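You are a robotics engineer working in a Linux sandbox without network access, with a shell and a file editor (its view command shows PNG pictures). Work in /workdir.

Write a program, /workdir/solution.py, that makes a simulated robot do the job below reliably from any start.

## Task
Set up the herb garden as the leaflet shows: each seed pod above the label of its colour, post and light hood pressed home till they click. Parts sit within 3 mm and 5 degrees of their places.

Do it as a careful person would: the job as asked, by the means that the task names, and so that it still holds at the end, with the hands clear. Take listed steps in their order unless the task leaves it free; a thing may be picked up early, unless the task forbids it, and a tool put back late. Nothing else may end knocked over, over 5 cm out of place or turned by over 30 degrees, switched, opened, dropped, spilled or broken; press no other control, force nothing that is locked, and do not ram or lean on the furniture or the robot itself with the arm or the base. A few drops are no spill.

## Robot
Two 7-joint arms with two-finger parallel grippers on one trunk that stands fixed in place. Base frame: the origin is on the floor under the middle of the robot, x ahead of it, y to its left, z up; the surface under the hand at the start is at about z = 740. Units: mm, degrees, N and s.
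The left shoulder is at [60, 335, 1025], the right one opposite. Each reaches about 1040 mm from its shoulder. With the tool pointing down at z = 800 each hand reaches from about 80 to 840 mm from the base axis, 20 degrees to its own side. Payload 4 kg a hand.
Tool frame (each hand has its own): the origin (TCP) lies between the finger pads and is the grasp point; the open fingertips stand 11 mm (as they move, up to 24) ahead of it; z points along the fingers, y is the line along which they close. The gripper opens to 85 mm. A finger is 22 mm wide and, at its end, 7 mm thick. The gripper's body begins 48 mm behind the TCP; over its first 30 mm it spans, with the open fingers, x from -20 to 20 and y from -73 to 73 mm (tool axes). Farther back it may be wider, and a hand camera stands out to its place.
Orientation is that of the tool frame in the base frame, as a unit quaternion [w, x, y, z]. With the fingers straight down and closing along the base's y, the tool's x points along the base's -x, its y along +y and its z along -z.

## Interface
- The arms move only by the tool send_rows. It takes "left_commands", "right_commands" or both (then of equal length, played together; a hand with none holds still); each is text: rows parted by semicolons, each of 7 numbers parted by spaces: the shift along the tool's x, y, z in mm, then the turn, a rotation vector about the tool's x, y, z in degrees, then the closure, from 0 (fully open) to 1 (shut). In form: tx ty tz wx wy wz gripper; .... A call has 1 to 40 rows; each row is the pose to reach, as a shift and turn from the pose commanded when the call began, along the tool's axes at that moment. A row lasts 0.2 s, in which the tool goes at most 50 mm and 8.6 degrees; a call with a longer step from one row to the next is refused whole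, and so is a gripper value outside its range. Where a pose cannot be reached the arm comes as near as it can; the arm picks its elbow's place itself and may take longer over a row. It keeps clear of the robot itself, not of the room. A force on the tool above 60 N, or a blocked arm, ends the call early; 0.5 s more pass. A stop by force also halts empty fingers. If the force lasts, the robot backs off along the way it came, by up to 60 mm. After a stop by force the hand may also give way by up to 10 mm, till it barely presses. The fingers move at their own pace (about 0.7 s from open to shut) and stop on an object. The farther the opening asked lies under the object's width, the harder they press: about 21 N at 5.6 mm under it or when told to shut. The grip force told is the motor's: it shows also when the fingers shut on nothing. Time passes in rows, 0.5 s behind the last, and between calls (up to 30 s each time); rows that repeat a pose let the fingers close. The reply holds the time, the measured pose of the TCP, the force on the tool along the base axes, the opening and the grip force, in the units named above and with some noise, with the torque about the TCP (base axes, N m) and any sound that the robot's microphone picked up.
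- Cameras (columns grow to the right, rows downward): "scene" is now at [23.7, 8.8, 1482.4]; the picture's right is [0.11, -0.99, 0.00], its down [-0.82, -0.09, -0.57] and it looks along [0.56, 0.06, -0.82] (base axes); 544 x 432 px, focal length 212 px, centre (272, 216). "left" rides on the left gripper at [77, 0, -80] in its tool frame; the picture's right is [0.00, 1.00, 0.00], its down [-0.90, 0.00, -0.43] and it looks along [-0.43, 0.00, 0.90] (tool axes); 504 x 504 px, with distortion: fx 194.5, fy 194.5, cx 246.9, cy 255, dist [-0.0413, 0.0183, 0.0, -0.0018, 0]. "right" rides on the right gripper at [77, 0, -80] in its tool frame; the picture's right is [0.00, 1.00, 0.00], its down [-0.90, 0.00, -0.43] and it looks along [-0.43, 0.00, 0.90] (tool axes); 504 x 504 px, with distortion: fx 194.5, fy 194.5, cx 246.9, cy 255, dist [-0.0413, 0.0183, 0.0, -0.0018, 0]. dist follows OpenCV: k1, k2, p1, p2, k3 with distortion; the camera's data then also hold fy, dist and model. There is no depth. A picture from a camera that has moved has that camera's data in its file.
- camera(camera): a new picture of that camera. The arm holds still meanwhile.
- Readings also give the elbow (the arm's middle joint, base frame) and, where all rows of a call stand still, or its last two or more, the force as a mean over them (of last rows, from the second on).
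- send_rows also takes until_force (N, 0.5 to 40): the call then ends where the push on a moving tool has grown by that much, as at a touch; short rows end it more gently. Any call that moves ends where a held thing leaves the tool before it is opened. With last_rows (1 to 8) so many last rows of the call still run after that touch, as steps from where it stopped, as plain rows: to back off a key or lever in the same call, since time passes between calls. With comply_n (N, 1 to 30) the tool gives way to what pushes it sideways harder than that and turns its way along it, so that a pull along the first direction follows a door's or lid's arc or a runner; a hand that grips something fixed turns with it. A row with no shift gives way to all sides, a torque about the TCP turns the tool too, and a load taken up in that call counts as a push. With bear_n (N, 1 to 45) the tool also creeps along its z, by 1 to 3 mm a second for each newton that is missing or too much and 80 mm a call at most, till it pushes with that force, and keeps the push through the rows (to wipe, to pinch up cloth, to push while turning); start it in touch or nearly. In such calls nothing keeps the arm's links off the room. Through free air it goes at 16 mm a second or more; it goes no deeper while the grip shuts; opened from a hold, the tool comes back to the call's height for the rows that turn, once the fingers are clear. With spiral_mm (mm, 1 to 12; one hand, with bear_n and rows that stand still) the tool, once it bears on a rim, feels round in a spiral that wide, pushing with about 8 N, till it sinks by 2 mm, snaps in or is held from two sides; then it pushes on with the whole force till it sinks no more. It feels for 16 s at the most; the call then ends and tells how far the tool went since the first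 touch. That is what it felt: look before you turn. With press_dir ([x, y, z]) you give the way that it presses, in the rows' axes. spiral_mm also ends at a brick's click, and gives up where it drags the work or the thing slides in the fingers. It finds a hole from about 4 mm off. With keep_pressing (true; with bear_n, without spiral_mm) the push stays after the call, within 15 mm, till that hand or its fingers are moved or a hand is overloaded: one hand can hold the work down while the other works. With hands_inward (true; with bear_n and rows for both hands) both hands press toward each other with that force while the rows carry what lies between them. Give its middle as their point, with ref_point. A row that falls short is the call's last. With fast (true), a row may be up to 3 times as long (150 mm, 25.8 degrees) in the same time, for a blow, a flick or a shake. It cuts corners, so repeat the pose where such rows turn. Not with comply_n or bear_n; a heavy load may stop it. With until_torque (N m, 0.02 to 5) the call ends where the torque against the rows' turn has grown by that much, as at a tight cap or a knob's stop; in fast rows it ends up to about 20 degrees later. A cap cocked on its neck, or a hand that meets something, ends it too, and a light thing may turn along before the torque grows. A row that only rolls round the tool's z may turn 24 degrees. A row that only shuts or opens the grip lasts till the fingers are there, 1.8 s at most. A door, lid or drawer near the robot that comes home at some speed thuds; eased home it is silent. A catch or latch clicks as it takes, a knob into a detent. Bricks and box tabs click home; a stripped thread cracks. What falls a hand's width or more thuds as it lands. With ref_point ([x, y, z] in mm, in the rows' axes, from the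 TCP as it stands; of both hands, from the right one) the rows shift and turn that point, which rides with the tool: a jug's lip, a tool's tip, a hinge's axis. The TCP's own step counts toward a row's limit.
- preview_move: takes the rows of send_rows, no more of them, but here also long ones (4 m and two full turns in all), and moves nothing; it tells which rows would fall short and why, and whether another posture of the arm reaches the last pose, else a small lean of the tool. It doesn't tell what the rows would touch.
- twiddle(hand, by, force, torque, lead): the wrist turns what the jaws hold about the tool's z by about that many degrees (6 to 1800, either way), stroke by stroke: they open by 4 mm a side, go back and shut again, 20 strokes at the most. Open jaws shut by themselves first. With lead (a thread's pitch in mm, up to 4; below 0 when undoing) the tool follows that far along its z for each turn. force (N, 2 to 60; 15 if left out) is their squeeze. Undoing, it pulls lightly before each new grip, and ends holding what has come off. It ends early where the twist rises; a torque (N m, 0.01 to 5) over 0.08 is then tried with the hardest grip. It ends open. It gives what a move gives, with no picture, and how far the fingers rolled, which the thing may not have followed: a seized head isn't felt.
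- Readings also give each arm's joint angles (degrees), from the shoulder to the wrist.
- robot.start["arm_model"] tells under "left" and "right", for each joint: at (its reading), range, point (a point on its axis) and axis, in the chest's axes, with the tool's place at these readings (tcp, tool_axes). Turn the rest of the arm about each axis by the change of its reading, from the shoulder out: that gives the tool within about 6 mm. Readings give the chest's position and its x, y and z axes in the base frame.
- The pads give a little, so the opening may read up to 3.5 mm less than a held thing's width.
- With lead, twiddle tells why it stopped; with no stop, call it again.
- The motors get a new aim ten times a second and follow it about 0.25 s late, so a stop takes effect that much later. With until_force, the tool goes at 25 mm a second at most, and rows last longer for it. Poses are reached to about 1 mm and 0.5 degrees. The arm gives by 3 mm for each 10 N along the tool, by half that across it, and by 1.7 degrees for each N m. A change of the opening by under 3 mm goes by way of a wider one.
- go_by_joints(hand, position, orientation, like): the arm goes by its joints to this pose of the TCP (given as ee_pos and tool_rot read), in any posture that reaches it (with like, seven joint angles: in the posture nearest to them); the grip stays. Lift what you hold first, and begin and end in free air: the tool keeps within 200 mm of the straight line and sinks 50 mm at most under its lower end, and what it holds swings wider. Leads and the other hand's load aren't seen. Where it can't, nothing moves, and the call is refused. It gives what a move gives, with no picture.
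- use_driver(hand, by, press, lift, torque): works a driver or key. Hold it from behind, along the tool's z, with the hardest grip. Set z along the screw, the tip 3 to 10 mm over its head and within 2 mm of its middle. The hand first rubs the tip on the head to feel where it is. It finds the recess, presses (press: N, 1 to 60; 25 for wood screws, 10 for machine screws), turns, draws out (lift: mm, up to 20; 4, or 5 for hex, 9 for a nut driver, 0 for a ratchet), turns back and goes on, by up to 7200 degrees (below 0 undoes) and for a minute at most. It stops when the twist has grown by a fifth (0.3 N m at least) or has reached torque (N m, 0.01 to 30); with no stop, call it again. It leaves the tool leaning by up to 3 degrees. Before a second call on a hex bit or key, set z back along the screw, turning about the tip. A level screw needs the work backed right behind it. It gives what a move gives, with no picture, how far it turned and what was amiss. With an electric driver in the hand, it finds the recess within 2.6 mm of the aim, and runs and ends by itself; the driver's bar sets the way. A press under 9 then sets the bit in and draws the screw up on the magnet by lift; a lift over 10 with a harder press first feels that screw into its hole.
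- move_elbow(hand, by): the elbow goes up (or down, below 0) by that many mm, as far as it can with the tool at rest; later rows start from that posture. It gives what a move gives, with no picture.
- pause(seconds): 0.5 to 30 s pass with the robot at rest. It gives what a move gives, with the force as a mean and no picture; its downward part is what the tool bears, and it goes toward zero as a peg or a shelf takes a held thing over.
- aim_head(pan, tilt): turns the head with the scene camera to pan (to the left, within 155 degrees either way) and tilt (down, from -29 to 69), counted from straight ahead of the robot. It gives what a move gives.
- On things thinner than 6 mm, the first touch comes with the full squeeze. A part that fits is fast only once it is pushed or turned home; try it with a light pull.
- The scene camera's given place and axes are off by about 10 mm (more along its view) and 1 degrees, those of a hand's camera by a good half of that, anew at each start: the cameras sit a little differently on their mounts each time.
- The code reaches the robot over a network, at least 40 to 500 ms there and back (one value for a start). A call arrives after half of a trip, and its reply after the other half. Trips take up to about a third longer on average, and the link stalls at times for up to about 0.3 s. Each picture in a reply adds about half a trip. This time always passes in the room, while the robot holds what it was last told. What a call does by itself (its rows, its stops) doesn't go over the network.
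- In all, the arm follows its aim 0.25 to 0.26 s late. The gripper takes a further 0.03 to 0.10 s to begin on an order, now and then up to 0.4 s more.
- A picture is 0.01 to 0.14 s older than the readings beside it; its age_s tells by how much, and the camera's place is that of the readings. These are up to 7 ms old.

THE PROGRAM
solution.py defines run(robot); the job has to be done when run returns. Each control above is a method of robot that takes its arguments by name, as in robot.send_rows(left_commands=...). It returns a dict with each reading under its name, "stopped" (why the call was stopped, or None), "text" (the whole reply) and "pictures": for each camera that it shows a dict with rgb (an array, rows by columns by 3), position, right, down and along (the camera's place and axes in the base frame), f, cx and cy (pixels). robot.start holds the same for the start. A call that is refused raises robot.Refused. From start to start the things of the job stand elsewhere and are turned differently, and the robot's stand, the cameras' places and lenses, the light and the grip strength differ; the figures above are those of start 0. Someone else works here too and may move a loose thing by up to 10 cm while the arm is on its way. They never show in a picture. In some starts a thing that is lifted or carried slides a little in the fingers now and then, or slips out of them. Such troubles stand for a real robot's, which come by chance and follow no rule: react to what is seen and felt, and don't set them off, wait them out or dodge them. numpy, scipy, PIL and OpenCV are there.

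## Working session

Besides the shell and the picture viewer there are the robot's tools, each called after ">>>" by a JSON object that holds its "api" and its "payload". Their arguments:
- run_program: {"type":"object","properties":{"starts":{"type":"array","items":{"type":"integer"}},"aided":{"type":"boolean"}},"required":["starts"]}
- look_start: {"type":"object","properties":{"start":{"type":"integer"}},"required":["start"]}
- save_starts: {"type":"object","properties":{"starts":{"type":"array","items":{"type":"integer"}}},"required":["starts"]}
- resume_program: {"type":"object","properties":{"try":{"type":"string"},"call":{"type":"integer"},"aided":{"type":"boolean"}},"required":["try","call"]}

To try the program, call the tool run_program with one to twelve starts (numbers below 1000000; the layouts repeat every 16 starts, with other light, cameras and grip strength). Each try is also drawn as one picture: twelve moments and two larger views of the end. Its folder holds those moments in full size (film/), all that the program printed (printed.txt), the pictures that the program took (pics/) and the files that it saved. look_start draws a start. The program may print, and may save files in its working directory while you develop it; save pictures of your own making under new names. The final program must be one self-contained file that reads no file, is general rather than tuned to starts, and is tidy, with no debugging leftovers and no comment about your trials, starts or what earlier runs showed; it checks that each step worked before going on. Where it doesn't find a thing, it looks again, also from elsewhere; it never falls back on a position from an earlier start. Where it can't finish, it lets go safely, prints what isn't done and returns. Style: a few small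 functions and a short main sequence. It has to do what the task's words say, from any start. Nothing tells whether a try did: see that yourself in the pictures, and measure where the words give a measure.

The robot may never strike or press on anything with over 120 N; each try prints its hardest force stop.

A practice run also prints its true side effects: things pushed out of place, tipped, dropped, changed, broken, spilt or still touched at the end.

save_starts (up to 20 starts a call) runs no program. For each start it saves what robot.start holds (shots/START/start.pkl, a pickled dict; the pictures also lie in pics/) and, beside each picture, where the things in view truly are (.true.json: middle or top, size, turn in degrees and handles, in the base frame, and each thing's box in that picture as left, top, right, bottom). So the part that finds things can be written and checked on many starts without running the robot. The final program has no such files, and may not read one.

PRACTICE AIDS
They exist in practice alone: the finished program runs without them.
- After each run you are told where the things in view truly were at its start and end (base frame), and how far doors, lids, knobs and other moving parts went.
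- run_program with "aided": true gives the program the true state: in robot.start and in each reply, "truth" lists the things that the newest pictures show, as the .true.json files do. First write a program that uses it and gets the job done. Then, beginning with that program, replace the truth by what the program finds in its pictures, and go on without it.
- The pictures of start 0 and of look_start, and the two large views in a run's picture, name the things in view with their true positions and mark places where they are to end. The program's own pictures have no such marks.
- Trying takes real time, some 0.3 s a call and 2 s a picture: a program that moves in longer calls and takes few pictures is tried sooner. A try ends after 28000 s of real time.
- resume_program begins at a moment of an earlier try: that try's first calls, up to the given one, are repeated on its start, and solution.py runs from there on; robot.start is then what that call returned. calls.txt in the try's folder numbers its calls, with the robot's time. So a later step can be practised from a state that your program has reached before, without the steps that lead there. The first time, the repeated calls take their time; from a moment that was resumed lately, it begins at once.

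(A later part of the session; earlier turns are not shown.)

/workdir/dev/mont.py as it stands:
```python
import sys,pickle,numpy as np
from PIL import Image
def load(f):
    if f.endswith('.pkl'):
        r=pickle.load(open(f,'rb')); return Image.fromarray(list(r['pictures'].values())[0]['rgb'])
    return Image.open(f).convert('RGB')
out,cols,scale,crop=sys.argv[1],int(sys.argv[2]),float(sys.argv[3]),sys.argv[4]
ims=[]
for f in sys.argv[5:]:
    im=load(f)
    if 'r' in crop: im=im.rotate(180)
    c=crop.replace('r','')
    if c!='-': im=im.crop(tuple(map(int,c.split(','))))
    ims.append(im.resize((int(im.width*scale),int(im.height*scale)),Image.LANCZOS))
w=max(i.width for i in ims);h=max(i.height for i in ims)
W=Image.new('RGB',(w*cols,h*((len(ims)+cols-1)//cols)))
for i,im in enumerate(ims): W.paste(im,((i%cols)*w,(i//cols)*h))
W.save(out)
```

View /workdir/dev/a.png

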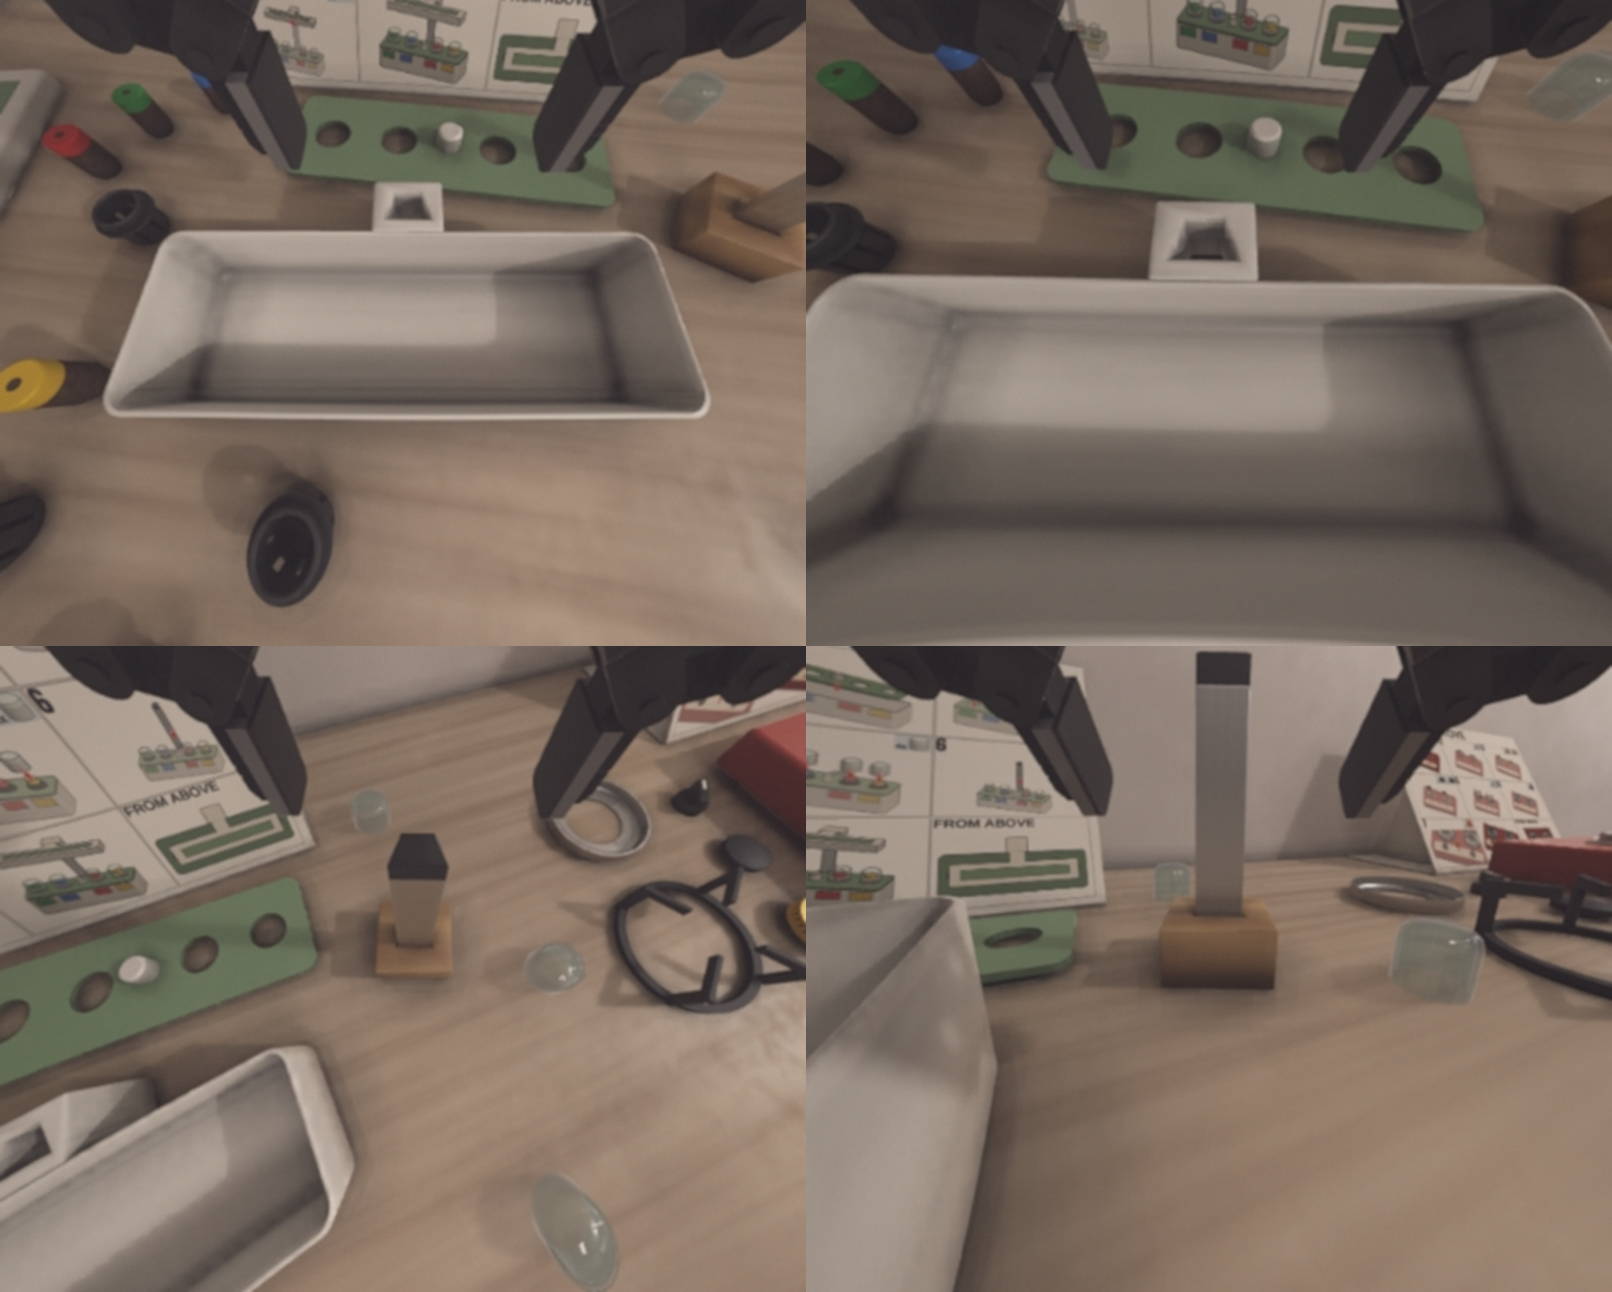

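View /workdir/dev/b.png

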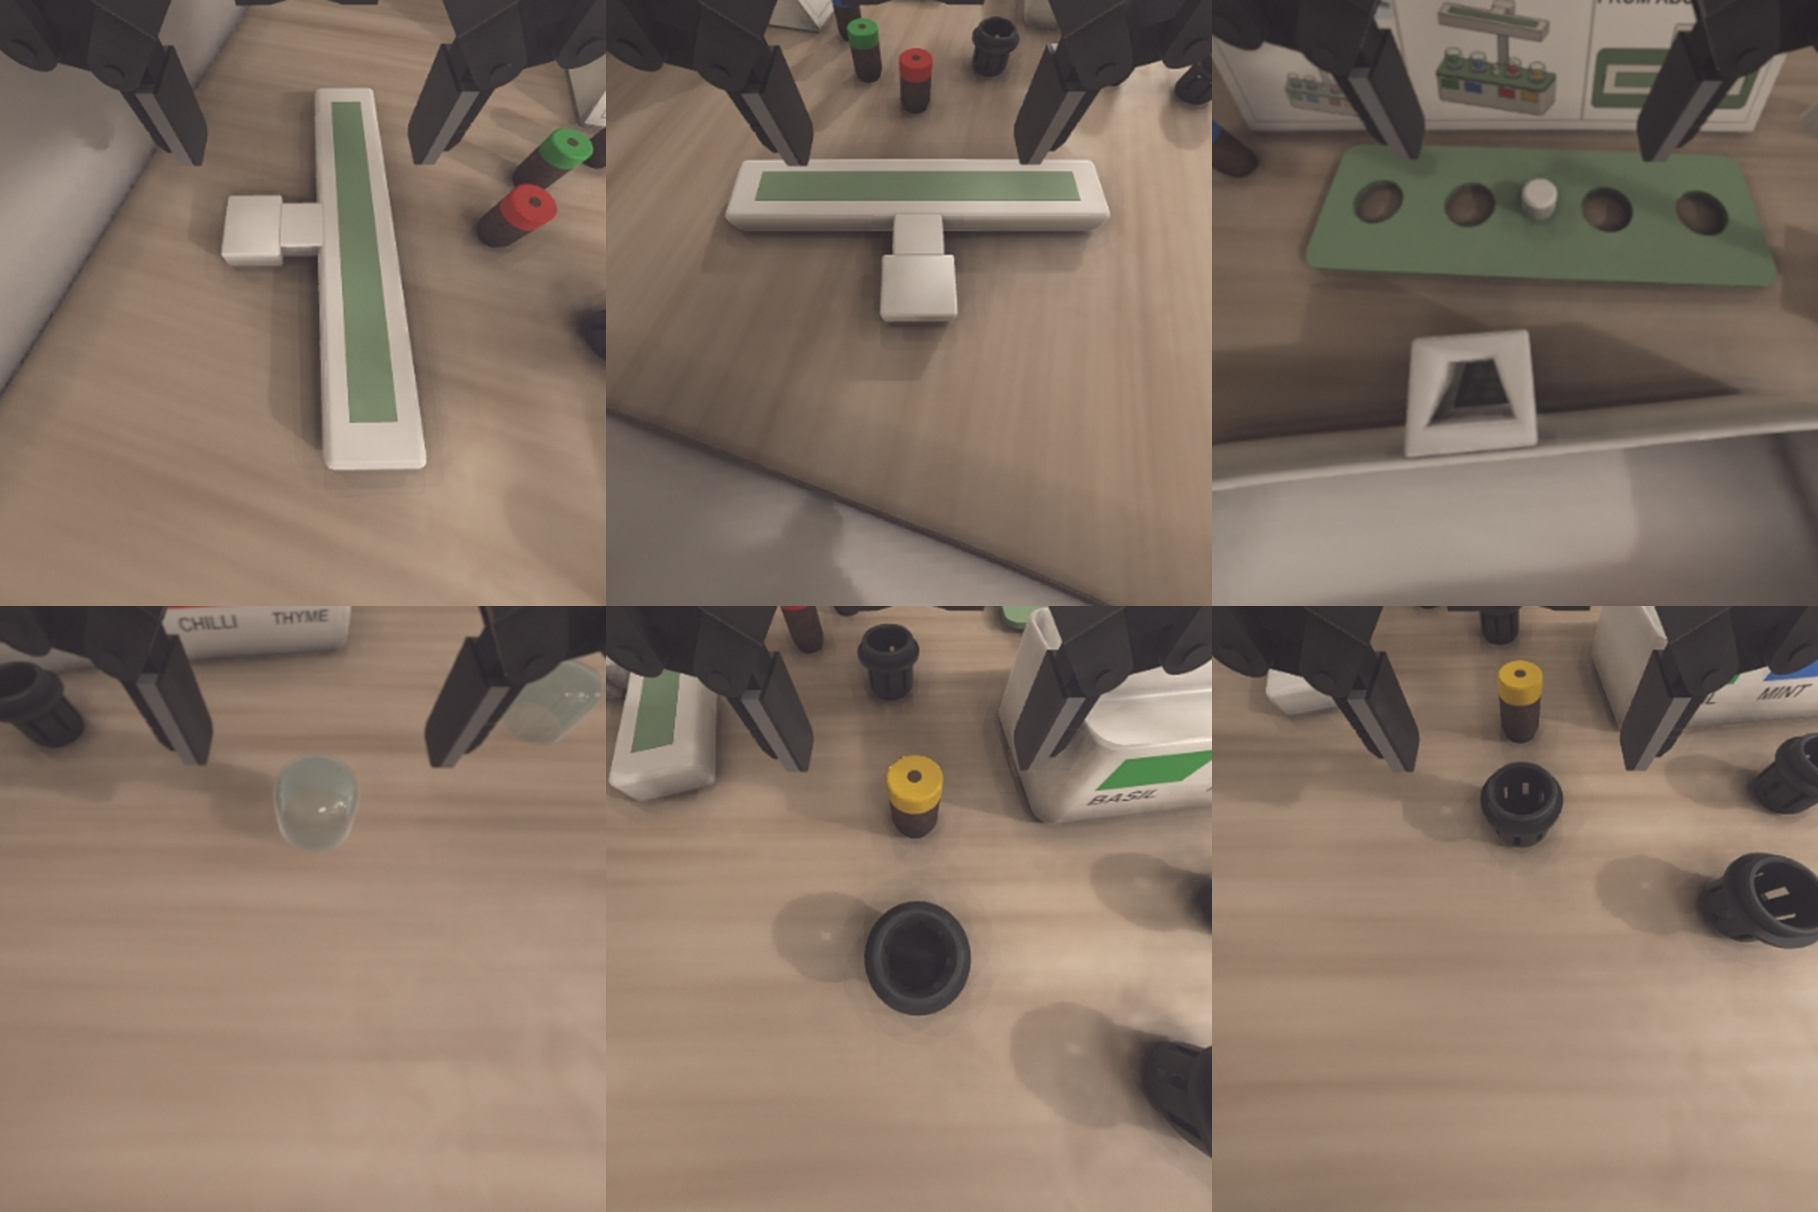

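View /workdir/runs/003_start0/film.png

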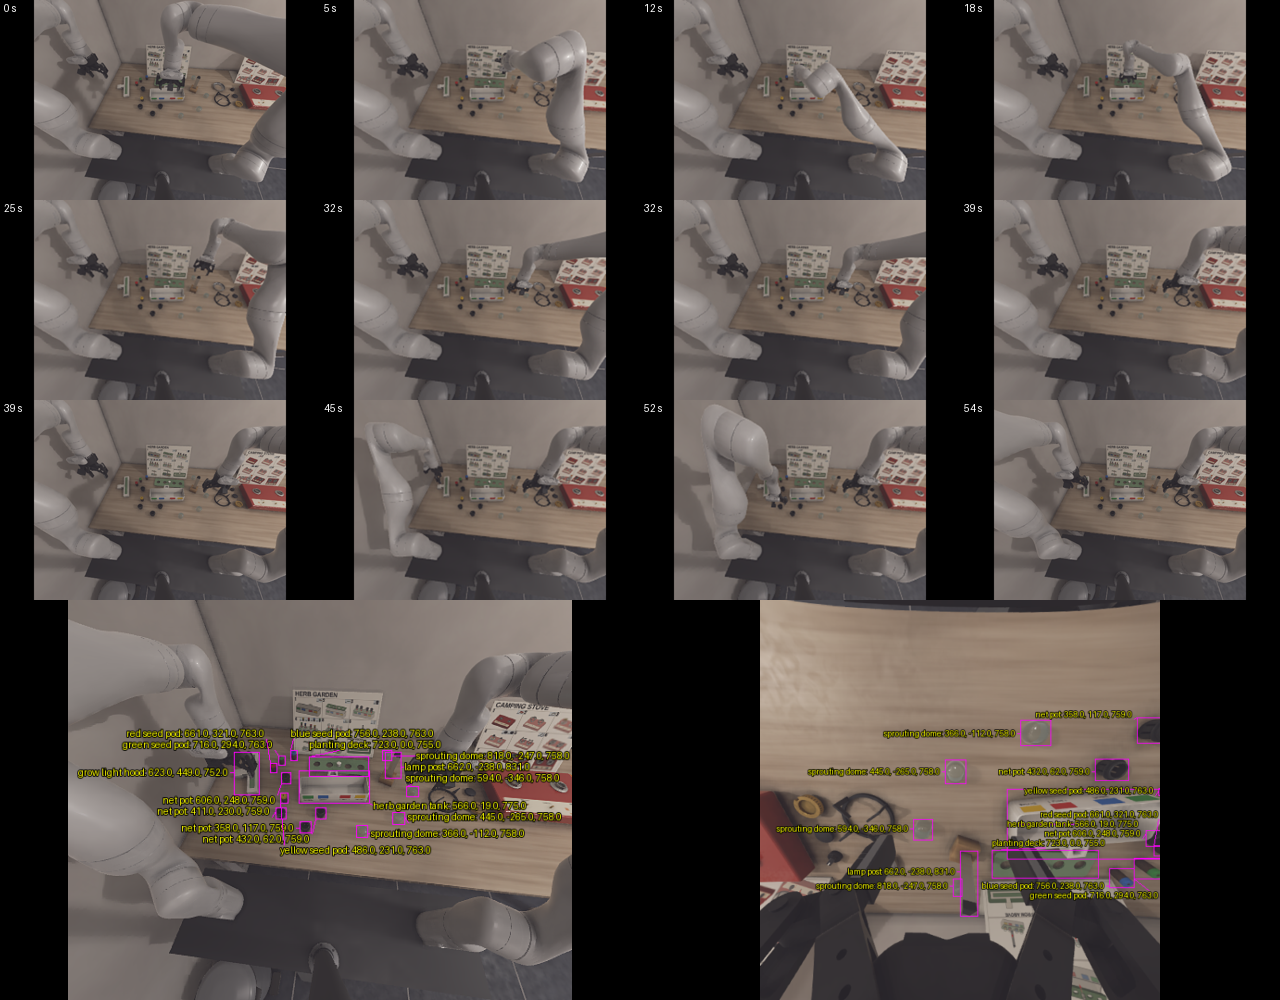

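```bash
cd /workdir/runs/003_start0; ls film; head -12 calls.txt | cut -c1-200; python3 -c "
from PIL import Image; import glob
for f in sorted(glob.glob('film/*'))[:20]: print(f, Image.open(f).size)"
```

```text
00_0s.png
01_5s.png
02_12s.png
03_18s.png
04_25s.png
05_32s.png
06_32s.png
07_39s.png
08_39s.png
09_45s.png
10_52s.png
11_54s.png
1 2.4 s send_rows
2 2.6 s camera
3 4.9 s send_rows
4 5.1 s camera
5 7.3 s send_rows
6 7.5 s camera
7 9.8 s send_rows
8 10.0 s camera
9 12.1 s send_rows
10 12.3 s camera
11 14.8 s send_rows
12 16.4 s send_rows
film/00_0s.png (640, 400)
film/01_5s.png (640, 400)
film/02_12s.png (640, 400)
film/03_18s.png (640, 400)
film/04_25s.png (640, 400)
film/05_32s.png (640, 400)
film/06_32s.png (640, 400)
film/07_39s.png (640, 400)
film/08_39s.png (640, 400)
film/09_45s.png (640, 400)
film/10_52s.png (640, 400)
film/11_54s.png (640, 400)
```

```bash
cd /workdir; cat > dev/base.py <<'E'
import numpy as np, cv2, pickle
from scipy.spatial.transform import Rotation as Rot
def Rz(a): return Rot.from_euler('z',a,degrees=True).as_matrix()
def Ry(a): return Rot.from_euler('y',a,degrees=True).as_matrix()
def tool(h=0,t=0): return Rz(h)@Ry(-t)@np.diag([1.,-1,-1])
class Arm:
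    def __init__(s,robot,side,st):
        s.robot,s.side,s.st,s.g=robot,side,st,0.
    @property
    def p(s): return np.array(s.st['r'][s.side+'_ee_pos'],float)
    @property
    def R(s):
        w,x,y,z=s.st['r'][s.side+'_tool_rot']; return Rot.from_quat([x,y,z,w]).as_matrix()
    @property
    def F(s): return np.array(s.st['r'][s.side+'_ft_force'],float)
    @property
    def w(s): return s.st['r'][s.side+'_grip_width']
    def rows(s,rows,**k):
        r=s.robot.send_rows(**{s.side+'_commands':';'.join(' '.join('%.3f'%v for v in x) for x in rows)},**k)
        s.st['r']=r; return r
    def go(s,p,R=None,g=None,step=40,hold=1,**k):
        if g is not None: s.g=g
        R0=s.R; R=R0 if R is None else R
        d=R0.T@(np.array(p,float)-s.p); w=Rot.from_matrix(R0.T@R).as_rotvec(degrees=True)
        n=int(max(np.linalg.norm(d)/step,np.linalg.norm(w)/8,0))+1
        r=s.rows([np.r_[d*min(i,n)/n,w*min(i,n)/n,s.g] for i in range(1,n+1+hold)],**k)
        print(s.side,'go',np.round(p,1),'err',np.round(s.p-p,1),np.round(Rot.from_matrix(s.R@R.T).as_rotvec(degrees=True),1),r['stopped'],'F',s.F,'w',s.w,r[s.side+'_grip_force'],'q',np.round(r[s.side+'_joint angles']).astype(int), [l for l in r['text'].split('\n') if 'sound' in l.lower() or 'click' in l.lower()] or '')
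        return r
    def grip(s,g):
        s.g=g; r=s.rows([[0,0,0,0,0,0,g]]); print('grip',g,s.w,r[s.side+'_grip_force'],s.F); return r
    def look(s,at,dist,h,t,name):
        R=tool(h,t); a=R@[-.431,0,.902]
        s.go(np.array(at)-dist*a-R@[77,0,-80],R,hold=2); return s.shot(name)
    def shot(s,name,cam=None):
        r=s.robot.camera(camera=cam or s.side); r=dict(r); r['readings']={k:v for k,v in s.st['r'].items() if k not in('pictures','truth')}
        pickle.dump(r,open(name+'.pkl','wb')); return r
E
cat dev/base.py > solution.py; cat >> solution.py <<'E'
def run(robot):
    st={'r':robot.start}
    L,R=Arm(robot,'left',st),Arm(robot,'right',st)
    R.go([400,-150,1050],tool(90,0))
    for i in range(3):
        st['r']=robot.pause(seconds=.5); print(R.p)
    for i in range(3): R.go([400,-150,1050],tool(90,0))
    for d in (.3,.6,.9,1.2,.9,.6,.3,0): R.go([400+d,-150,1050],tool(90,0))
    D=[723,0,750]
    for i,(dist,h,t) in enumerate([(290,130,10),(260,90,30),(250,45,45),(260,0,35),(290,-40,25),(200,20,25)]):
        R.look(D,dist,h,t,f'cR{i}')
    R.go([600,-100,1000],tool(20,10))
    R.go([400,-350,1050],tool(20,0))
    L.go([450,350,1050],tool(90,0)); L.go([450,300,1050],tool(20,0))
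    for i,(dist,h,t) in enumerate([(290,40,25),(260,0,35),(250,-45,45),(260,-90,30),(290,-130,10),(200,-20,25)]):
        L.look(D,dist,h,t,f'cL{i}')
    L.go([550,250,1000],tool(-20,10))
    # tank socket and rim
    L.look([616,25,810],170,-83,25,'sock0')
    L.look([616,25,810],170,7,25,'sock1')
    L.look([560,19,810],230,7,25,'rim0')
    L.go([500,250,950],tool(0,0))
    # pot and pod, close
    L.go([411,230,815],tool(0,0)); L.shot('pot0')
    L.go([411,230,815],tool(-90,0)); L.shot('pot1')
    L.go([411,230,900],tool(-90,0))
    L.go([486,231,830],tool(-150,0)); L.shot('pod0')
    L.go([411,230,850],tool(0,0),g=.3)
    L.go([411,230,789],tool(0,0)); L.go([411,230,789],tool(0,0)); L.shot('pot2'); L.grip(1); L.shot('pot3')
    L.go([411,230,900],tool(0,0)); L.shot('pot4')
    L.go([450,120,950],tool(0,0)); L.shot('pot5')
    # side view by the other hand
    R.go([400,-200,1000],tool(90,20))
    R.go([450,-10,900],tool(90,70),hold=2); R.shot('pot6')
    R.go([450,30,860],tool(90,90),hold=2); R.shot('pot7')
    R.go([400,-250,1000],tool(90,20))
    L.go([411,230,900],tool(0,0)); L.go([411,230,795],tool(0,0)); L.go([411,230,780],tool(0,0),until_force=4); L.grip(.3)
    L.go([411,230,900],tool(0,0))
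E
```

```text
(no output)
```

>>> {"api": "run_program", "payload": {"starts": [0]}}

```text
start 0: the program ran to its end; ended at 120 s after 79 calls; force stops 0; side effects: none; picture: runs/004_start0/film.png
truly, at the start (base frame, mm): herb garden tank middle [566.0, 19.0, 775.0], turned -83.0 degrees; planting deck middle [723.0, 0.0, 755.0], turned -90.0 degrees; net pot middle [606.0, 248.0, 759.0], turned 130.0 degrees; green seed pod middle [716.0, 294.0, 763.0], turned -85.0 degrees; sprouting dome middle [366.0, -112.0, 758.0], turned 14.0 degrees; net pot middle [358.0, 117.0, 759.0], turned 19.0 degrees; blue seed pod middle [756.0, 238.0, 763.0], turned -105.0 degrees; sprouting dome middle [594.0, -346.0, 758.0], turned -40.0 degrees; net pot middle [411.0, 230.0, 759.0], turned -99.0 degrees; red seed pod middle [661.0, 321.0, 763.0], turned 111.0 degrees; sprouting dome middle [445.0, -265.0, 758.0], turned 16.0 degrees; net pot middle [432.0, 62.0, 759.0], turned -163.0 degrees; yellow seed pod middle [486.0, 231.0, 763.0], turned -112.0 degrees; sprouting dome middle [818.0, -247.0, 758.0], turned -49.0 degrees; lamp post middle [662.0, -238.0, 831.0], turned -112.0 degrees; grow light hood middle [623.0, 449.0, 752.0], turned 16.0 degrees
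truly, at the end (base frame, mm): herb garden tank middle [566.0, 19.0, 775.0], turned -83.0 degrees; planting deck middle [723.0, 0.0, 755.0], turned -90.0 degrees; net pot middle [606.0, 248.0, 759.0], turned 130.0 degrees; green seed pod middle [716.0, 294.0, 763.0], turned -85.0 degrees; sprouting dome middle [366.0, -112.0, 758.0], turned 14.0 degrees; net pot middle [358.0, 117.0, 759.0], turned 19.0 degrees; blue seed pod middle [756.0, 238.0, 763.0], turned -105.0 degrees; sprouting dome middle [594.0, -346.0, 758.0], turned -40.0 degrees; net pot middle [411.0, 231.0, 759.0], turned -98.0 degrees; red seed pod middle [661.0, 321.0, 763.0], turned 111.0 degrees; sprouting dome middle [445.0, -265.0, 758.0], turned 16.0 degrees; net pot middle [432.0, 62.0, 759.0], turned -163.0 degrees; yellow seed pod middle [486.0, 231.0, 763.0], turned -112.0 degrees; sprouting dome middle [818.0, -247.0, 758.0], turned -49.0 degrees; lamp post middle [662.0, -238.0, 831.0], turned -112.0 degrees; grow light hood middle [623.0, 449.0, 752.0], turned 16.0 degrees
e F [ 0.2  0.1 -0.2] w 85.2 0.0 q [-19  32 -45  93  24  66 -32] 
left go [411 230 815] err [-0.9 -1.2 -1. ] [-0.2  0.1  0. ] None F [-1.2  0.2  0.2] w 85.2 0.1 q [-11  35 -37 119  35  37 -50] 
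left go [411 230 815] err [-0.6  2.6 -0.1] [ 0.2 -0.2 -0.2] None F [-0.4 -1.2 -0.4] w 85.2 0.1 q [-24  45 -60 119  54  49  21] 
left go [411 230 900] err [-0.4  0.1 -0.3] [ 0.2 -0.3 -0. ] None F [ 0.5 -0.5  0.3] w 85.2 0.0 q [-31  38 -71 113  42  61  30] 
left go [486 231 830] err [-0.7 -1.3 -0.3] [-0.1  0.4  0. ] None F [-1.1  0.  -0.6] w 85.2 0.0 q [-27  58 -73 104  61  68  84] 
left go [411 230 850] err [0.5 0.4 0.7] [0.  0.  0.3] None F [-0.4  0.5 -0.4] w 59.2 0.1 q [-15  31 -43 117  31  44 -47] 
left go [411 230 789] err [ 0.1  0.1 -1.8] [ 0.1 -0.1 -0.3] None F [ 0.4  0.5 -0.1] w 59.2 0.1 q [ -8  38 -34 120  39  33 -54] 
left go [411 230 789] err [0.1 0.1 0.7] [ 0.1 -0.2  0.2] None F [-0.9  0.3 -0.1] w 59.2 0.1 q [ -8  38 -34 120  39  33 -54] 
grip 1 41.3 20.4 [ 0.5 -0.6  0.1]
left go [411 230 900] err [ 0.6  0.2 -0.6] [-0.1  0.1 -0.1] None F [-0.2 -0.1  0.4] w 41.3 20.8 q [-19  26 -48 113  25  51 -41] 
left go [450 120 950] err [-2.8 -0.7 -0.2] [-0.1  0.1 -0.2] None F [ 0.2 -0.7  0.4] w 41.3 20.4 q [ -3  31 -48  94  25  66 -51] 
right go [ 400 -200 1000] err [0.7 1.6 0.9] [-0.2  0.1  0.1] None F [ 0.4  0.4 -0.2] w 85.3 0.2 q [ -26   84 -139  108 -116 -113  175] 
right go [450 -10 900] err [-25.6 -98.3  52.6] [-26.    0.1  -0.2] None F [0.4 0.3 0.3] w 85.3 0.0 q [ -10  111 -160  117  -95 -117  176] 
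right go [450  30 860] err [ -26.8 -135.4   90.5] [-45.1   0.4  -0.4] None F [-0.2  0.3  0.2] w 85.3 0.0 q [ -10  112 -161  118  -94 -118  175] 
right go [ 400 -250 1000] err [ 0.1 20.4 -6. ] [ 3.4 -0.1 -0.8] None F [-0.3  0.1  0.4] w 85.3 0.0 q [ -29   90 -146  111 -115 -117  175] 
left go [411 230 900] err [0.8 0.1 0.8] [-0.1  0.  -0.1] None F [ 0.3 -0.4 -0.1] w 41.3 20.6 q [-20  26 -48 113  25  52 -41] 
left go [411 230 795] err [ 0.6  1.  -1.2] [ 0.  -0.2  0.5] None F [-0.1 -0.3 -0.8] w 41.3 20.6 q [-10  38 -36 120  40  34 -54] 
left go [411 230 780] err [0.7 0.7 9.2] [ 0.5 -0.2 -0.1] stopped in row 1 (left hand): the force on the tool changed by as much as was asked; the commanded pose now lies on the row's line, as far along as the tool got F [-0.2 -0.5 -1. ] w 41.3 20.4 q [ -9  38 -35 120  40  34 -55] 
grip 0.3 59.5 0.1 [-0.6  0.4 -0.1]
left go [411 230 900] err [-0.3  2.3  0.9] [-0.1  0.2  0.3] None F [0.2 0.8 0.1] w 59.5 0.0 q [-20  27 -49 113  25  52 -42]
```

```bash
cd /workdir/runs/004_start0; head -36 printed.txt | cut -c1-190; python3 ../../dev/mont.py ../../dev/a.png 4 .9 - cR?.pkl cL?.pkl
```

```text
right go [ 400 -150 1050] err [ 0.2 -1.2 -0.1] [-0.1  0.1  0.2] None F [ 0.  -0.1 -0.5] w 85.3 0.0 q [43 11 19 94 -4 76 67] 
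[ 400.1 -150.9 1049.8]
[ 400.1 -150.9 1049.8]
[ 400.1 -150.9 1049.8]
right go [ 400 -150 1050] err [ 0.   0.3 -0.2] [ 0.3  0.2 -0.3] None F [-0.1  0.   0.3] w 85.3 0.1 q [43 11 19 94 -4 76 66] 
right go [ 400 -150 1050] err [-0.2  0.5  0. ] [-0.1 -0.4  0.2] None F [ 0.2 -0.9  0.2] w 85.3 0.1 q [44 11 19 94 -3 75 66] 
right go [ 400 -150 1050] err [ 0.  -0.6  0.1] [-0.2  0.2  0.2] None F [0.2 0.4 0.4] w 85.3 0.1 q [43 11 19 94 -4 76 67] 
right go [ 400.3 -150.  1050. ] err [0.1 0.7 0.5] [ 0.2  0.1 -0.1] None F [-0.1 -0.1  0.5] w 85.3 0.0 q [43 11 19 94 -4 76 66] 
right go [ 400.6 -150.  1050. ] err [-0.1 -0.6 -0.5] [ 0.2  0.1 -0.1] None F [ 0.5  0.9 -0.1] w 85.3 0.1 q [43 11 19 94 -4 76 67] 
right go [ 400.9 -150.  1050. ] err [0.  0.3 0.4] [-0.2  0.1 -0.2] None F [0.2 0.2 0.6] w 85.3 0.1 q [43 11 19 94 -4 76 66] 
right go [ 401.2 -150.  1050. ] err [ 0.2 -0.1  0.4] [-0.3 -0.5  0.4] None F [-0.1 -0.3 -0.7] w 85.3 0.1 q [44 11 19 94 -3 75 66] 
right go [ 400.9 -150.  1050. ] err [ 0.1  0.3 -0.4] [ 0.1  0.1 -0.1] None F [0.  0.4 0.9] w 85.3 0.0 q [43 11 19 94 -4 76 67] 
right go [ 400.6 -150.  1050. ] err [-0.4  0.4 -0.1] [ 0.2  0.1 -0.1] None F [-0.7 -0.1  0.4] w 85.3 0.1 q [43 11 19 94 -4 76 66] 
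right go [ 400.3 -150.  1050. ] err [-0.1 -0.6 -0.2] [ 0.2  0.1 -0.1] None F [ 0.2  0.2 -0.1] w 85.3 0.1 q [43 11 19 94 -4 76 67] 
right go [ 400 -150 1050] err [ 0.1  0.4 -0.1] [-0.3  0.2 -0.2] None F [ 0.4  0.6 -0.5] w 85.3 0.1 q [43 11 19 94 -3 76 66] 
right go [712.9  12.  937.2] err [-43.2 -22.5  16. ] [-1.3 -0.8 -5.3] None F [0.7 0.1 1.5] w 85.3 0.1 q [ 24  70  12   3 -20 109  98] 
right go [723.  -46.9 901.3] err [0.2 0.8 0.4] [ 0.1 -0.1  0.1] None F [-1.  -0.1 -1.4] w 85.3 0.1 q [ 12  61   4  41 -34  76  88] 
right go [665.6 -57.4 874.6] err [-0.   0.2 -0.8] [-0.1  0.   0. ] None F [-1.   0.8 -0.8] w 85.3 0.0 q [-12  50 -43 101 -78  -6 118] 
right go [663.1   0.  896.7] err [0.3 0.7 0.2] [ 0.1 -0.   0. ] None F [ 0.5  0.2 -0.4] w 85.3 0.1 q [  15   50  -42   82 -103  -52   92] 
right go [697.5  21.4 934.8] err [-1.1 -0.9 -0.6] [-0.1  0.1  0.1] None F [-0.1 -0.4 -0.6] w 85.3 0.0 q [  32   67  -38   26 -120  -92   93] 
right go [691.  -11.7 844.9] err [0.6 0.6 0.1] [ 0.4 -0.2 -0.2] None F [-1.2 -1.   0.6] w 85.3 0.1 q [   4   60  -52   74 -111  -50  129] 
right go [ 600 -100 1000] err [1.6 1.1 1.4] [-0.1 -0.   0.1] None F [0.2 0.7 0.3] w 85.3 0.1 q [  -6   47  -66   69 -132  -80  147] 
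right go [ 400 -350 1050] err [-1.9 -1.3 -0.8] [0.1 0.1 0. ] None F [ 0.1 -0.1  0. ] w 85.3 0.0 q [ -62   39 -101   99 -142  -90  158] 
left go [ 450  350 1050] err [0.  0.9 0.4] [-0.2  0.   0. ] None F [-0.8  0.4  0.4] w 85.2 0.0 q [  6  12  12  93  -3  76 -84] 
left go [ 450  300 1050] err [-1.1 -1.5 -1.4] [ 0.1  0.  -0.2] None F [-1.  -0.4 -0.1] w 85.2 0.0 q [  5  12   0  93   0  76 -24] 
left go [697.5 -21.4 934.8] err [1.7 0.8 2.3] [0.1 0.1 0.2] None F [-0.9 -0.6 -0.2] w 85.2 0.1 q [ 40  64   9  24  16  86 -77] 
left go [663.1   0.  896.7] err [0.2 0.4 0.1] [ 0.1 -0.3  0. ] None F [0.7 0.2 0.9] w 85.2 0.0 q [ 43  42   8  84  32  29 -63] 
left go [665.6  57.4 874.6] err [-0.1  1.1 -0.9] [-0.1  0.1 -0.1] None F [-0.2  0.2 -0.3] w 85.2 0.0 q [ -6  46 -33 101  64  -2 -29] 
left go [723.   46.9 901.3] err [-0.4 -0.9 -1. ] [0.1 0.1 0.1] None F [ 0.5 -0.1 -0.1] w 85.2 0.1 q [ -5  76 -81  39  49  79  57] 
left go [712.9 -12.  937.2] err [  5.4  31.8 -20.4] [-10.5   3.6  21.5] None F [-0.2  0.5 -0.7] w 85.2 0.0 q [ 17  77 -76   1  54 100  86] 
left go [691.   11.7 844.9] err [-0.8  0.   1. ] [-0.2  0.1  0.3] None F [ 0.1  0.9 -0.2] w 85.2 0.0 q [  8  56 -42  74  58  44 -46] 
left go [ 550  250 1000] err [ 2.5 -0.6  1.7] [-0.  -0.1  0. ] None F [ 0.6  0.3 -0.1] w 85.2 0.2 q [-30  34 -62  88  34  67 -17] 
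left go [611.8  59.1 874.9] err [-1.9  0.7 -3.1] [ 0.1  0.  -0.3] None F [-0.6 -0.3  0.1] w 85.2 0.1 q [-16  66 -73  78  49  58  33] 
left go [581.9  20.8 874.9] err [-1.2  0.3  1.5] [0.1 0.2 0.1] None F [ 0.3  0.3 -1.1] w 85.2 0.0 q [ 24  42 -27  89  53  48 -84] 
left go [526.4  14.9 934.9] err [ 0.4  0.9 -0.7] [ 0.2 -0.1  0.1] None F [0.1 0.1 0.3] w 85.2 0.0 q [ 26  34 -29  93  48  52 -85] 
left go [500 250 950] err [ 2.3 -1.7  0.3] [-0.3  0.   0. ] None F [ 0.2  0.1 -0.2] w 85.2 0.0 q [-19  32 -45  93  24  66 -32] 
```

View /workdir/dev/a.png

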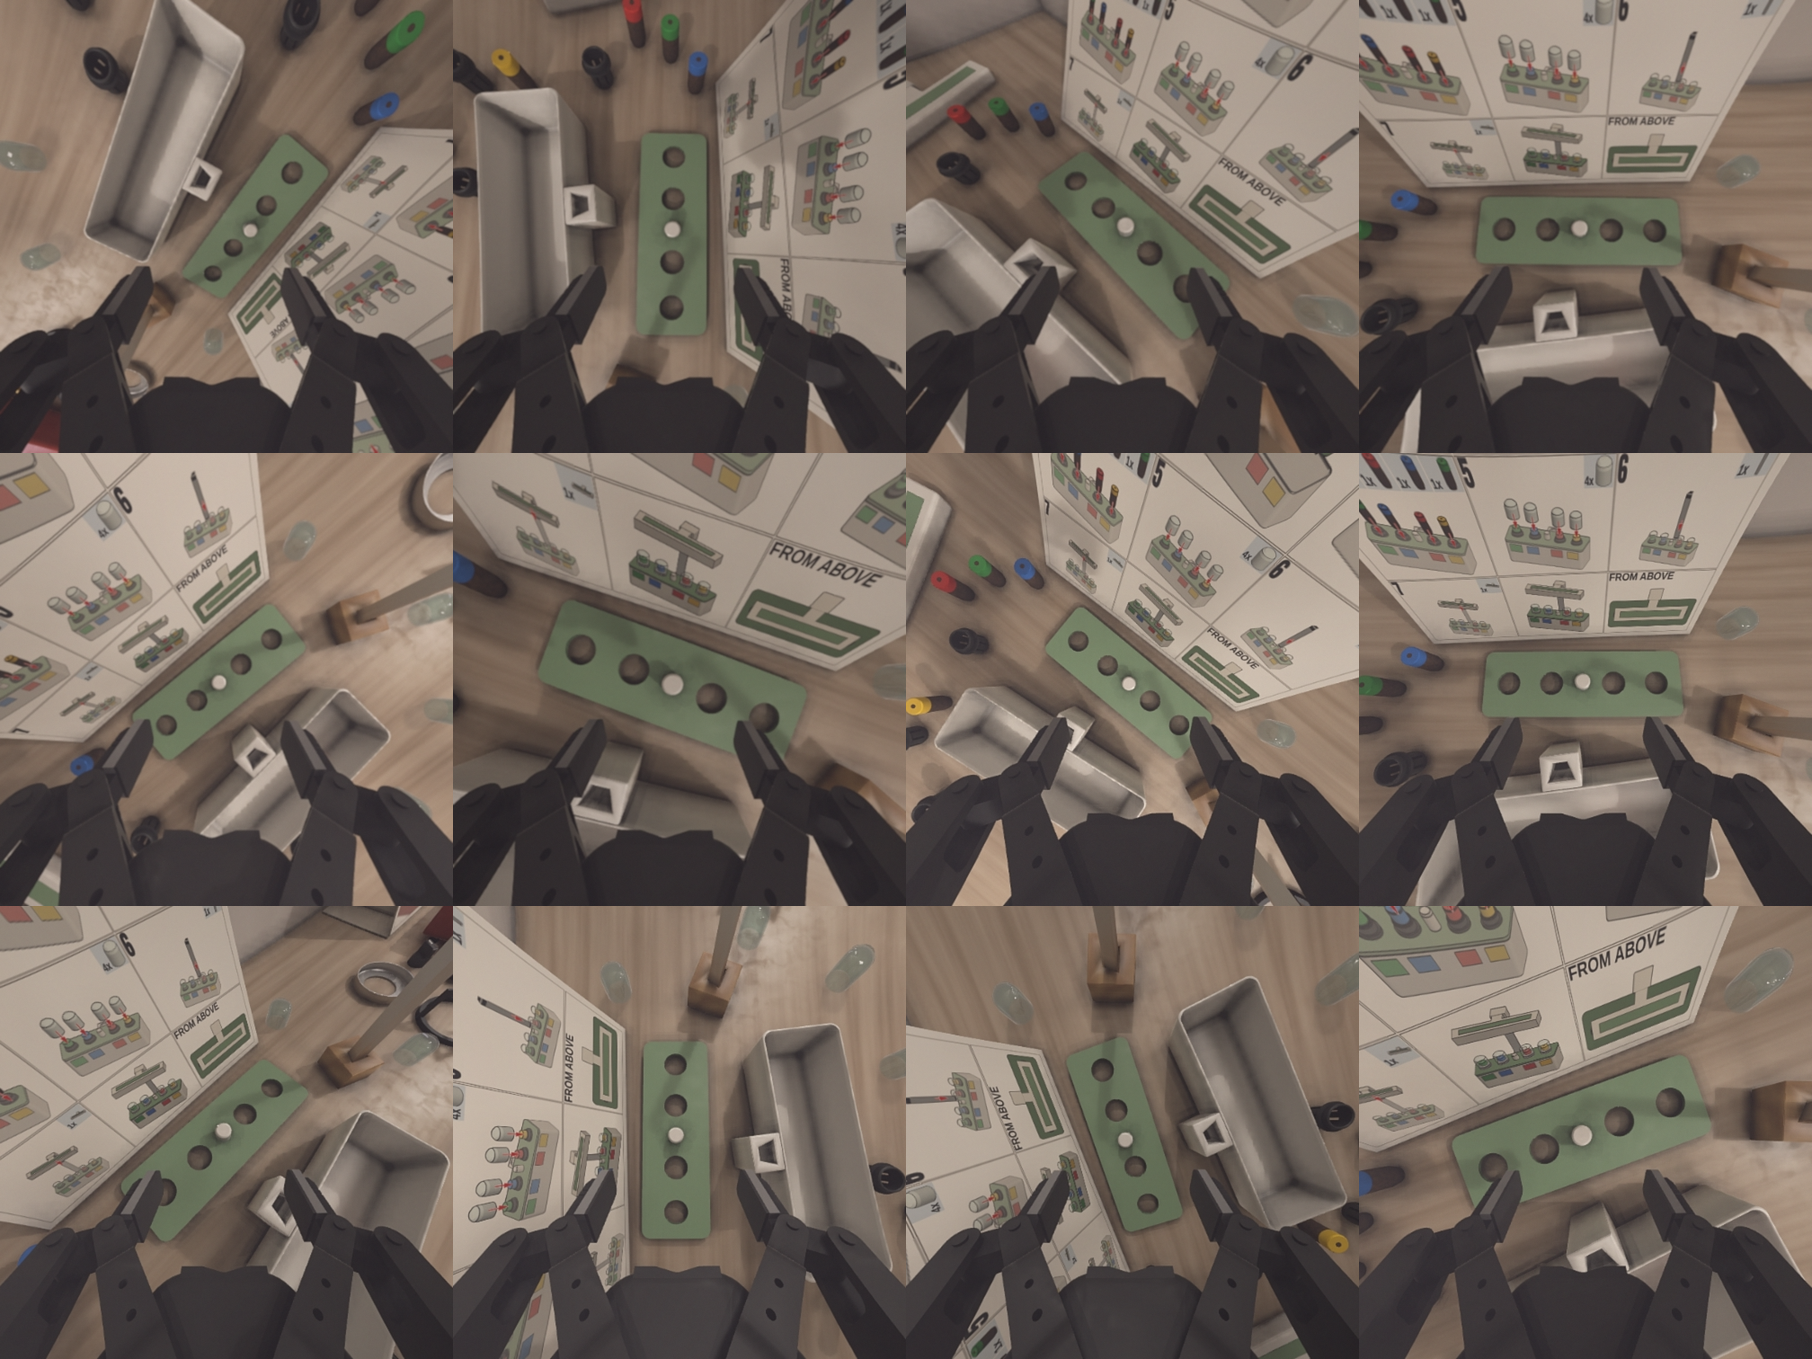

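```bash
cd /workdir; cat > dev/vis.py <<'E'
import numpy as np, cv2, pickle, itertools
from scipy.spatial.transform import Rotation as Rot
from scipy.optimize import least_squares
def load(f):
    return list(pickle.load(open(f,'rb'))['pictures'].values())[0]
class View:
    def __init__(s,pic,fix=np.zeros(7)):
        s.pic=pic; s.rgb=pic['rgb']
        A=np.c_[pic['right'],pic['down'],pic['along']]; u,_,vt=np.linalg.svd(A); A=u@vt
        s.R=A@Rot.from_rotvec(fix[:3],degrees=True).as_matrix(); s.c=pic['position']+A@fix[3:6]
        k=1+fix[6]/100
        s.K=np.array([[pic['f']*k,0,pic['cx']-.5],[0,pic.get('fy',pic['f'])*k,pic['cy']-.5],[0,0,1]]); s.d=np.array(pic.get('dist',np.zeros(5)),float)
    def project(s,P):
        q=(np.asarray(P,float)-s.c)@s.R; z=np.maximum(q[...,2],1e-3); x=q[...,0]/z; y=q[...,1]/z
        r=x*x+y*y; k1,k2,p1,p2,k3=s.d; g=1+r*(k1+r*(k2+r*k3))
        return np.stack([s.K[0,0]*(x*g+2*p1*x*y+p2*(r+2*x*x))+s.K[0,2], s.K[1,1]*(y*g+p1*(r+2*y*y)+2*p2*x*y)+s.K[1,2]],-1)
    def rays(s,uv):
        n=cv2.undistortPointsIter(np.asarray(uv,float).reshape(-1,1,2),s.K,s.d,None,None,(3,30,1e-8))[:,0]
        d=np.c_[n,np.ones(len(n))]@s.R.T; return d/np.linalg.norm(d,axis=1)[:,None]
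    def at(s,uv,z):
        d=s.rays(uv); return s.c+d*((z-s.c[2])/d[:,2])[:,None]
    def plane(s,o,ex,ey,hx,hy,res,img=None):
        X,Y=np.meshgrid(np.arange(-hx,hx+1e-6,res),np.arange(-hy,hy+1e-6,res))
        uv=s.project(np.array(o)+X[...,None]*np.array(ex)+Y[...,None]*np.array(ey)).astype(np.float32)
        return cv2.remap(s.rgb if img is None else img,uv[...,0],uv[...,1],cv2.INTER_CUBIC),uv
def feats(v):
    o=v.c+[0,0,-200]
    im,uv=v.plane(o,[1,0,0],[0,-1,0],300,300,.8)
    g=cv2.cvtColor(im,cv2.COLOR_RGB2GRAY)
    m=((uv>8).all(-1)&(uv<496).all(-1)&(uv[...,1]<400)).astype(np.uint8)
    k,d=cv2.SIFT_create(contrastThreshold=.01).detectAndCompute(g,m)
    p=np.array([x.pt for x in k],np.float32)-.25; sz=np.array([x.size for x in k])
    q=cv2.remap(uv,p[None,:,0],p[None,:,1],cv2.INTER_LINEAR)[0]
    ok=sz<10
    return q[ok],d[ok]
def calib(pics,nf=7,verbose=True):
    V=[View(p) for p in pics]; F=[feats(v) for v in V]; M=[]
    def res(V,M):
        out=[]
        for i,j,a,b in M:
            ra,rb=V[i].rays(a),V[j].rays(b); t=V[j].c-V[i].c
            na,nb=np.cross(t,ra),np.cross(t,rb)
            out.append(195*(na*rb).sum(1)/np.sqrt((na**2).sum(1)+(nb**2).sum(1)))
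        return out
    for i,j in itertools.combinations(range(len(V)),2):
        m=[a for a,b in cv2.BFMatcher().knnMatch(F[i][1],F[j][1],2) if a.distance<.7*b.distance]
        if len(m)<5: continue
        a,b=F[i][0][[x.queryIdx for x in m]],F[j][0][[x.trainIdx for x in m]]
        ok=(abs(res(V,[(i,j,a,b)])[0])<12)&(np.linalg.norm(a-b,axis=1)>3); M.append((i,j,a[ok],b[ok]))
    x=np.zeros(nf)
    for sc in (3,1,.3):
        f=lambda x:np.concatenate(res([View(p,np.r_[x,np.zeros(7-nf)]) for p in pics],M))
        S=least_squares(f,x,loss='cauchy',f_scale=sc); x=S.x
    r=f(x)
    if verbose: print('n',len(r),'med',np.median(abs(r)).round(3),'fix',x.round(2),'sd',(np.sqrt(np.diag(np.linalg.inv(S.jac.T@S.jac)))*1.5*np.median(abs(r))).round(2))
    return np.r_[x,np.zeros(7-nf)]
E
cat > dev/t1.py <<'E'
from vis import *
import time
for s in 'LR':
    P=[load(f'../runs/004_start0/c{s}{i}.pkl') for i in range(6)]
    t=time.time()
    calib(P,6); x=calib(P,7); print(time.time()-t); calib(P[:3]); calib(P[3:]); calib(P[::2])
    np.save(f'fix{s}0.npy',x)
E
cd dev; python3 t1.py
```

```text
n 2363 med 0.156 fix [-0.15 -0.41  0.51 -0.14 -1.1  -3.95] sd [0.01 0.01 0.08 0.06 0.06 0.25]
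n 2363 med 0.15 fix [-0.16 -0.41  0.55 -0.16 -1.16 -4.56 -0.54] sd [0.01 0.01 0.08 0.06 0.06 0.32 0.18]
2.6670873165130615
n 447 med 0.128 fix [-0.08 -0.38  0.24 -0.93 -1.39 -6.65  0.99] sd [0.14 0.14 0.61 0.54 0.69 1.18 0.53]
n 460 med 0.184 fix [-0.28 -0.73  7.35  1.68 -1.27 -0.18  4.41] sd [0.06 0.11 0.33 0.39 0.24 1.68 0.94]
n 369 med 0.125 fix [-0.2  -0.36  0.16 -0.55 -1.27 -0.24  1.96] sd [0.03 0.02 0.09 0.11 0.11 1.37 0.46]
n 1569 med 0.141 fix [-0.29  0.08 -0.89  2.54 -1.77  2.81] sd [0.02 0.01 0.06 0.06 0.06 0.29]
n 1569 med 0.134 fix [-0.29  0.09 -0.79  2.51 -1.76  2.89  0.43] sd [0.01 0.01 0.06 0.06 0.06 0.27 0.1 ]
2.0879533290863037
n 181 med 0.154 fix [-0.24  0.29  0.87 -0.93 -3.1  -7.66 -0.29] sd [0.28 0.1  0.74 0.99 0.94 2.64 0.35]
n 380 med 0.13 fix [-0.18  0.25 -0.97  2.15 -1.05  3.12  0.58] sd [0.05 0.07 0.22 0.29 0.25 0.76 0.62]
n 225 med 0.209 fix [-0.51 -0.07  0.4   3.71 -3.06 -0.49  3.26] sd [0.07 0.07 0.22 0.4  0.31 1.96 0.53]
```

```bash
cd /workdir/dev; cat > t2.py <<'E'
from vis import *
# joint fit: hand-eye of both cameras + deck geometry
def edges(v,P,Pn,img,reach):
    a=v.project(P); n=v.project(Pn)-a
    return a,n
def circle(c,r,n=40):
    t=np.linspace(0,2*np.pi,n,endpoint=False); return np.c_[c[0]+r*np.cos(t),c[1]+r*np.sin(t)],np.c_[-np.sin(t),np.cos(t)]
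P={s:[load(f'../runs/004_start0/c{s}{i}.pkl') for i in range(6)] for s in 'LR'}
fix={s:np.load(f'fix{s}0.npy') for s in 'LR'}
ims=[]
for s,i in (('L',5),('L',3),('R',5),('R',1)):
    v=View(P[s][i],fix[s]); im,_=v.plane([723,0,752],[0,-1,0],[-1,0,0],160,60,.2)
    for k in range(-150,151,10): cv2.line(im,(800+k*5,0),(800+k*5,12 if k%50 else 30),(255,255,0),1); cv2.line(im,(800+k*5,295),(800+k*5,305),(255,255,0),1)
    for k in range(-50,51,10): cv2.line(im,(0,300+k*5),(20,300+k*5),(255,255,0),1)
    ims.append(im[:, :])
cv2.imwrite('a.png',cv2.resize(np.vstack(ims)[...,::-1],None,fx=.6,fy=.6,interpolation=cv2.INTER_AREA))
E
python3 t2.py; cd ../runs/004_start0;  python3 ../../dev/mont.py ../../dev/b.png 3 3.2 170,200,330,400 pot0.pkl pot2.pkl pot4.pkl pod0.pkl sock0.pkl sock1.pkl
```

```text
(no output)
```

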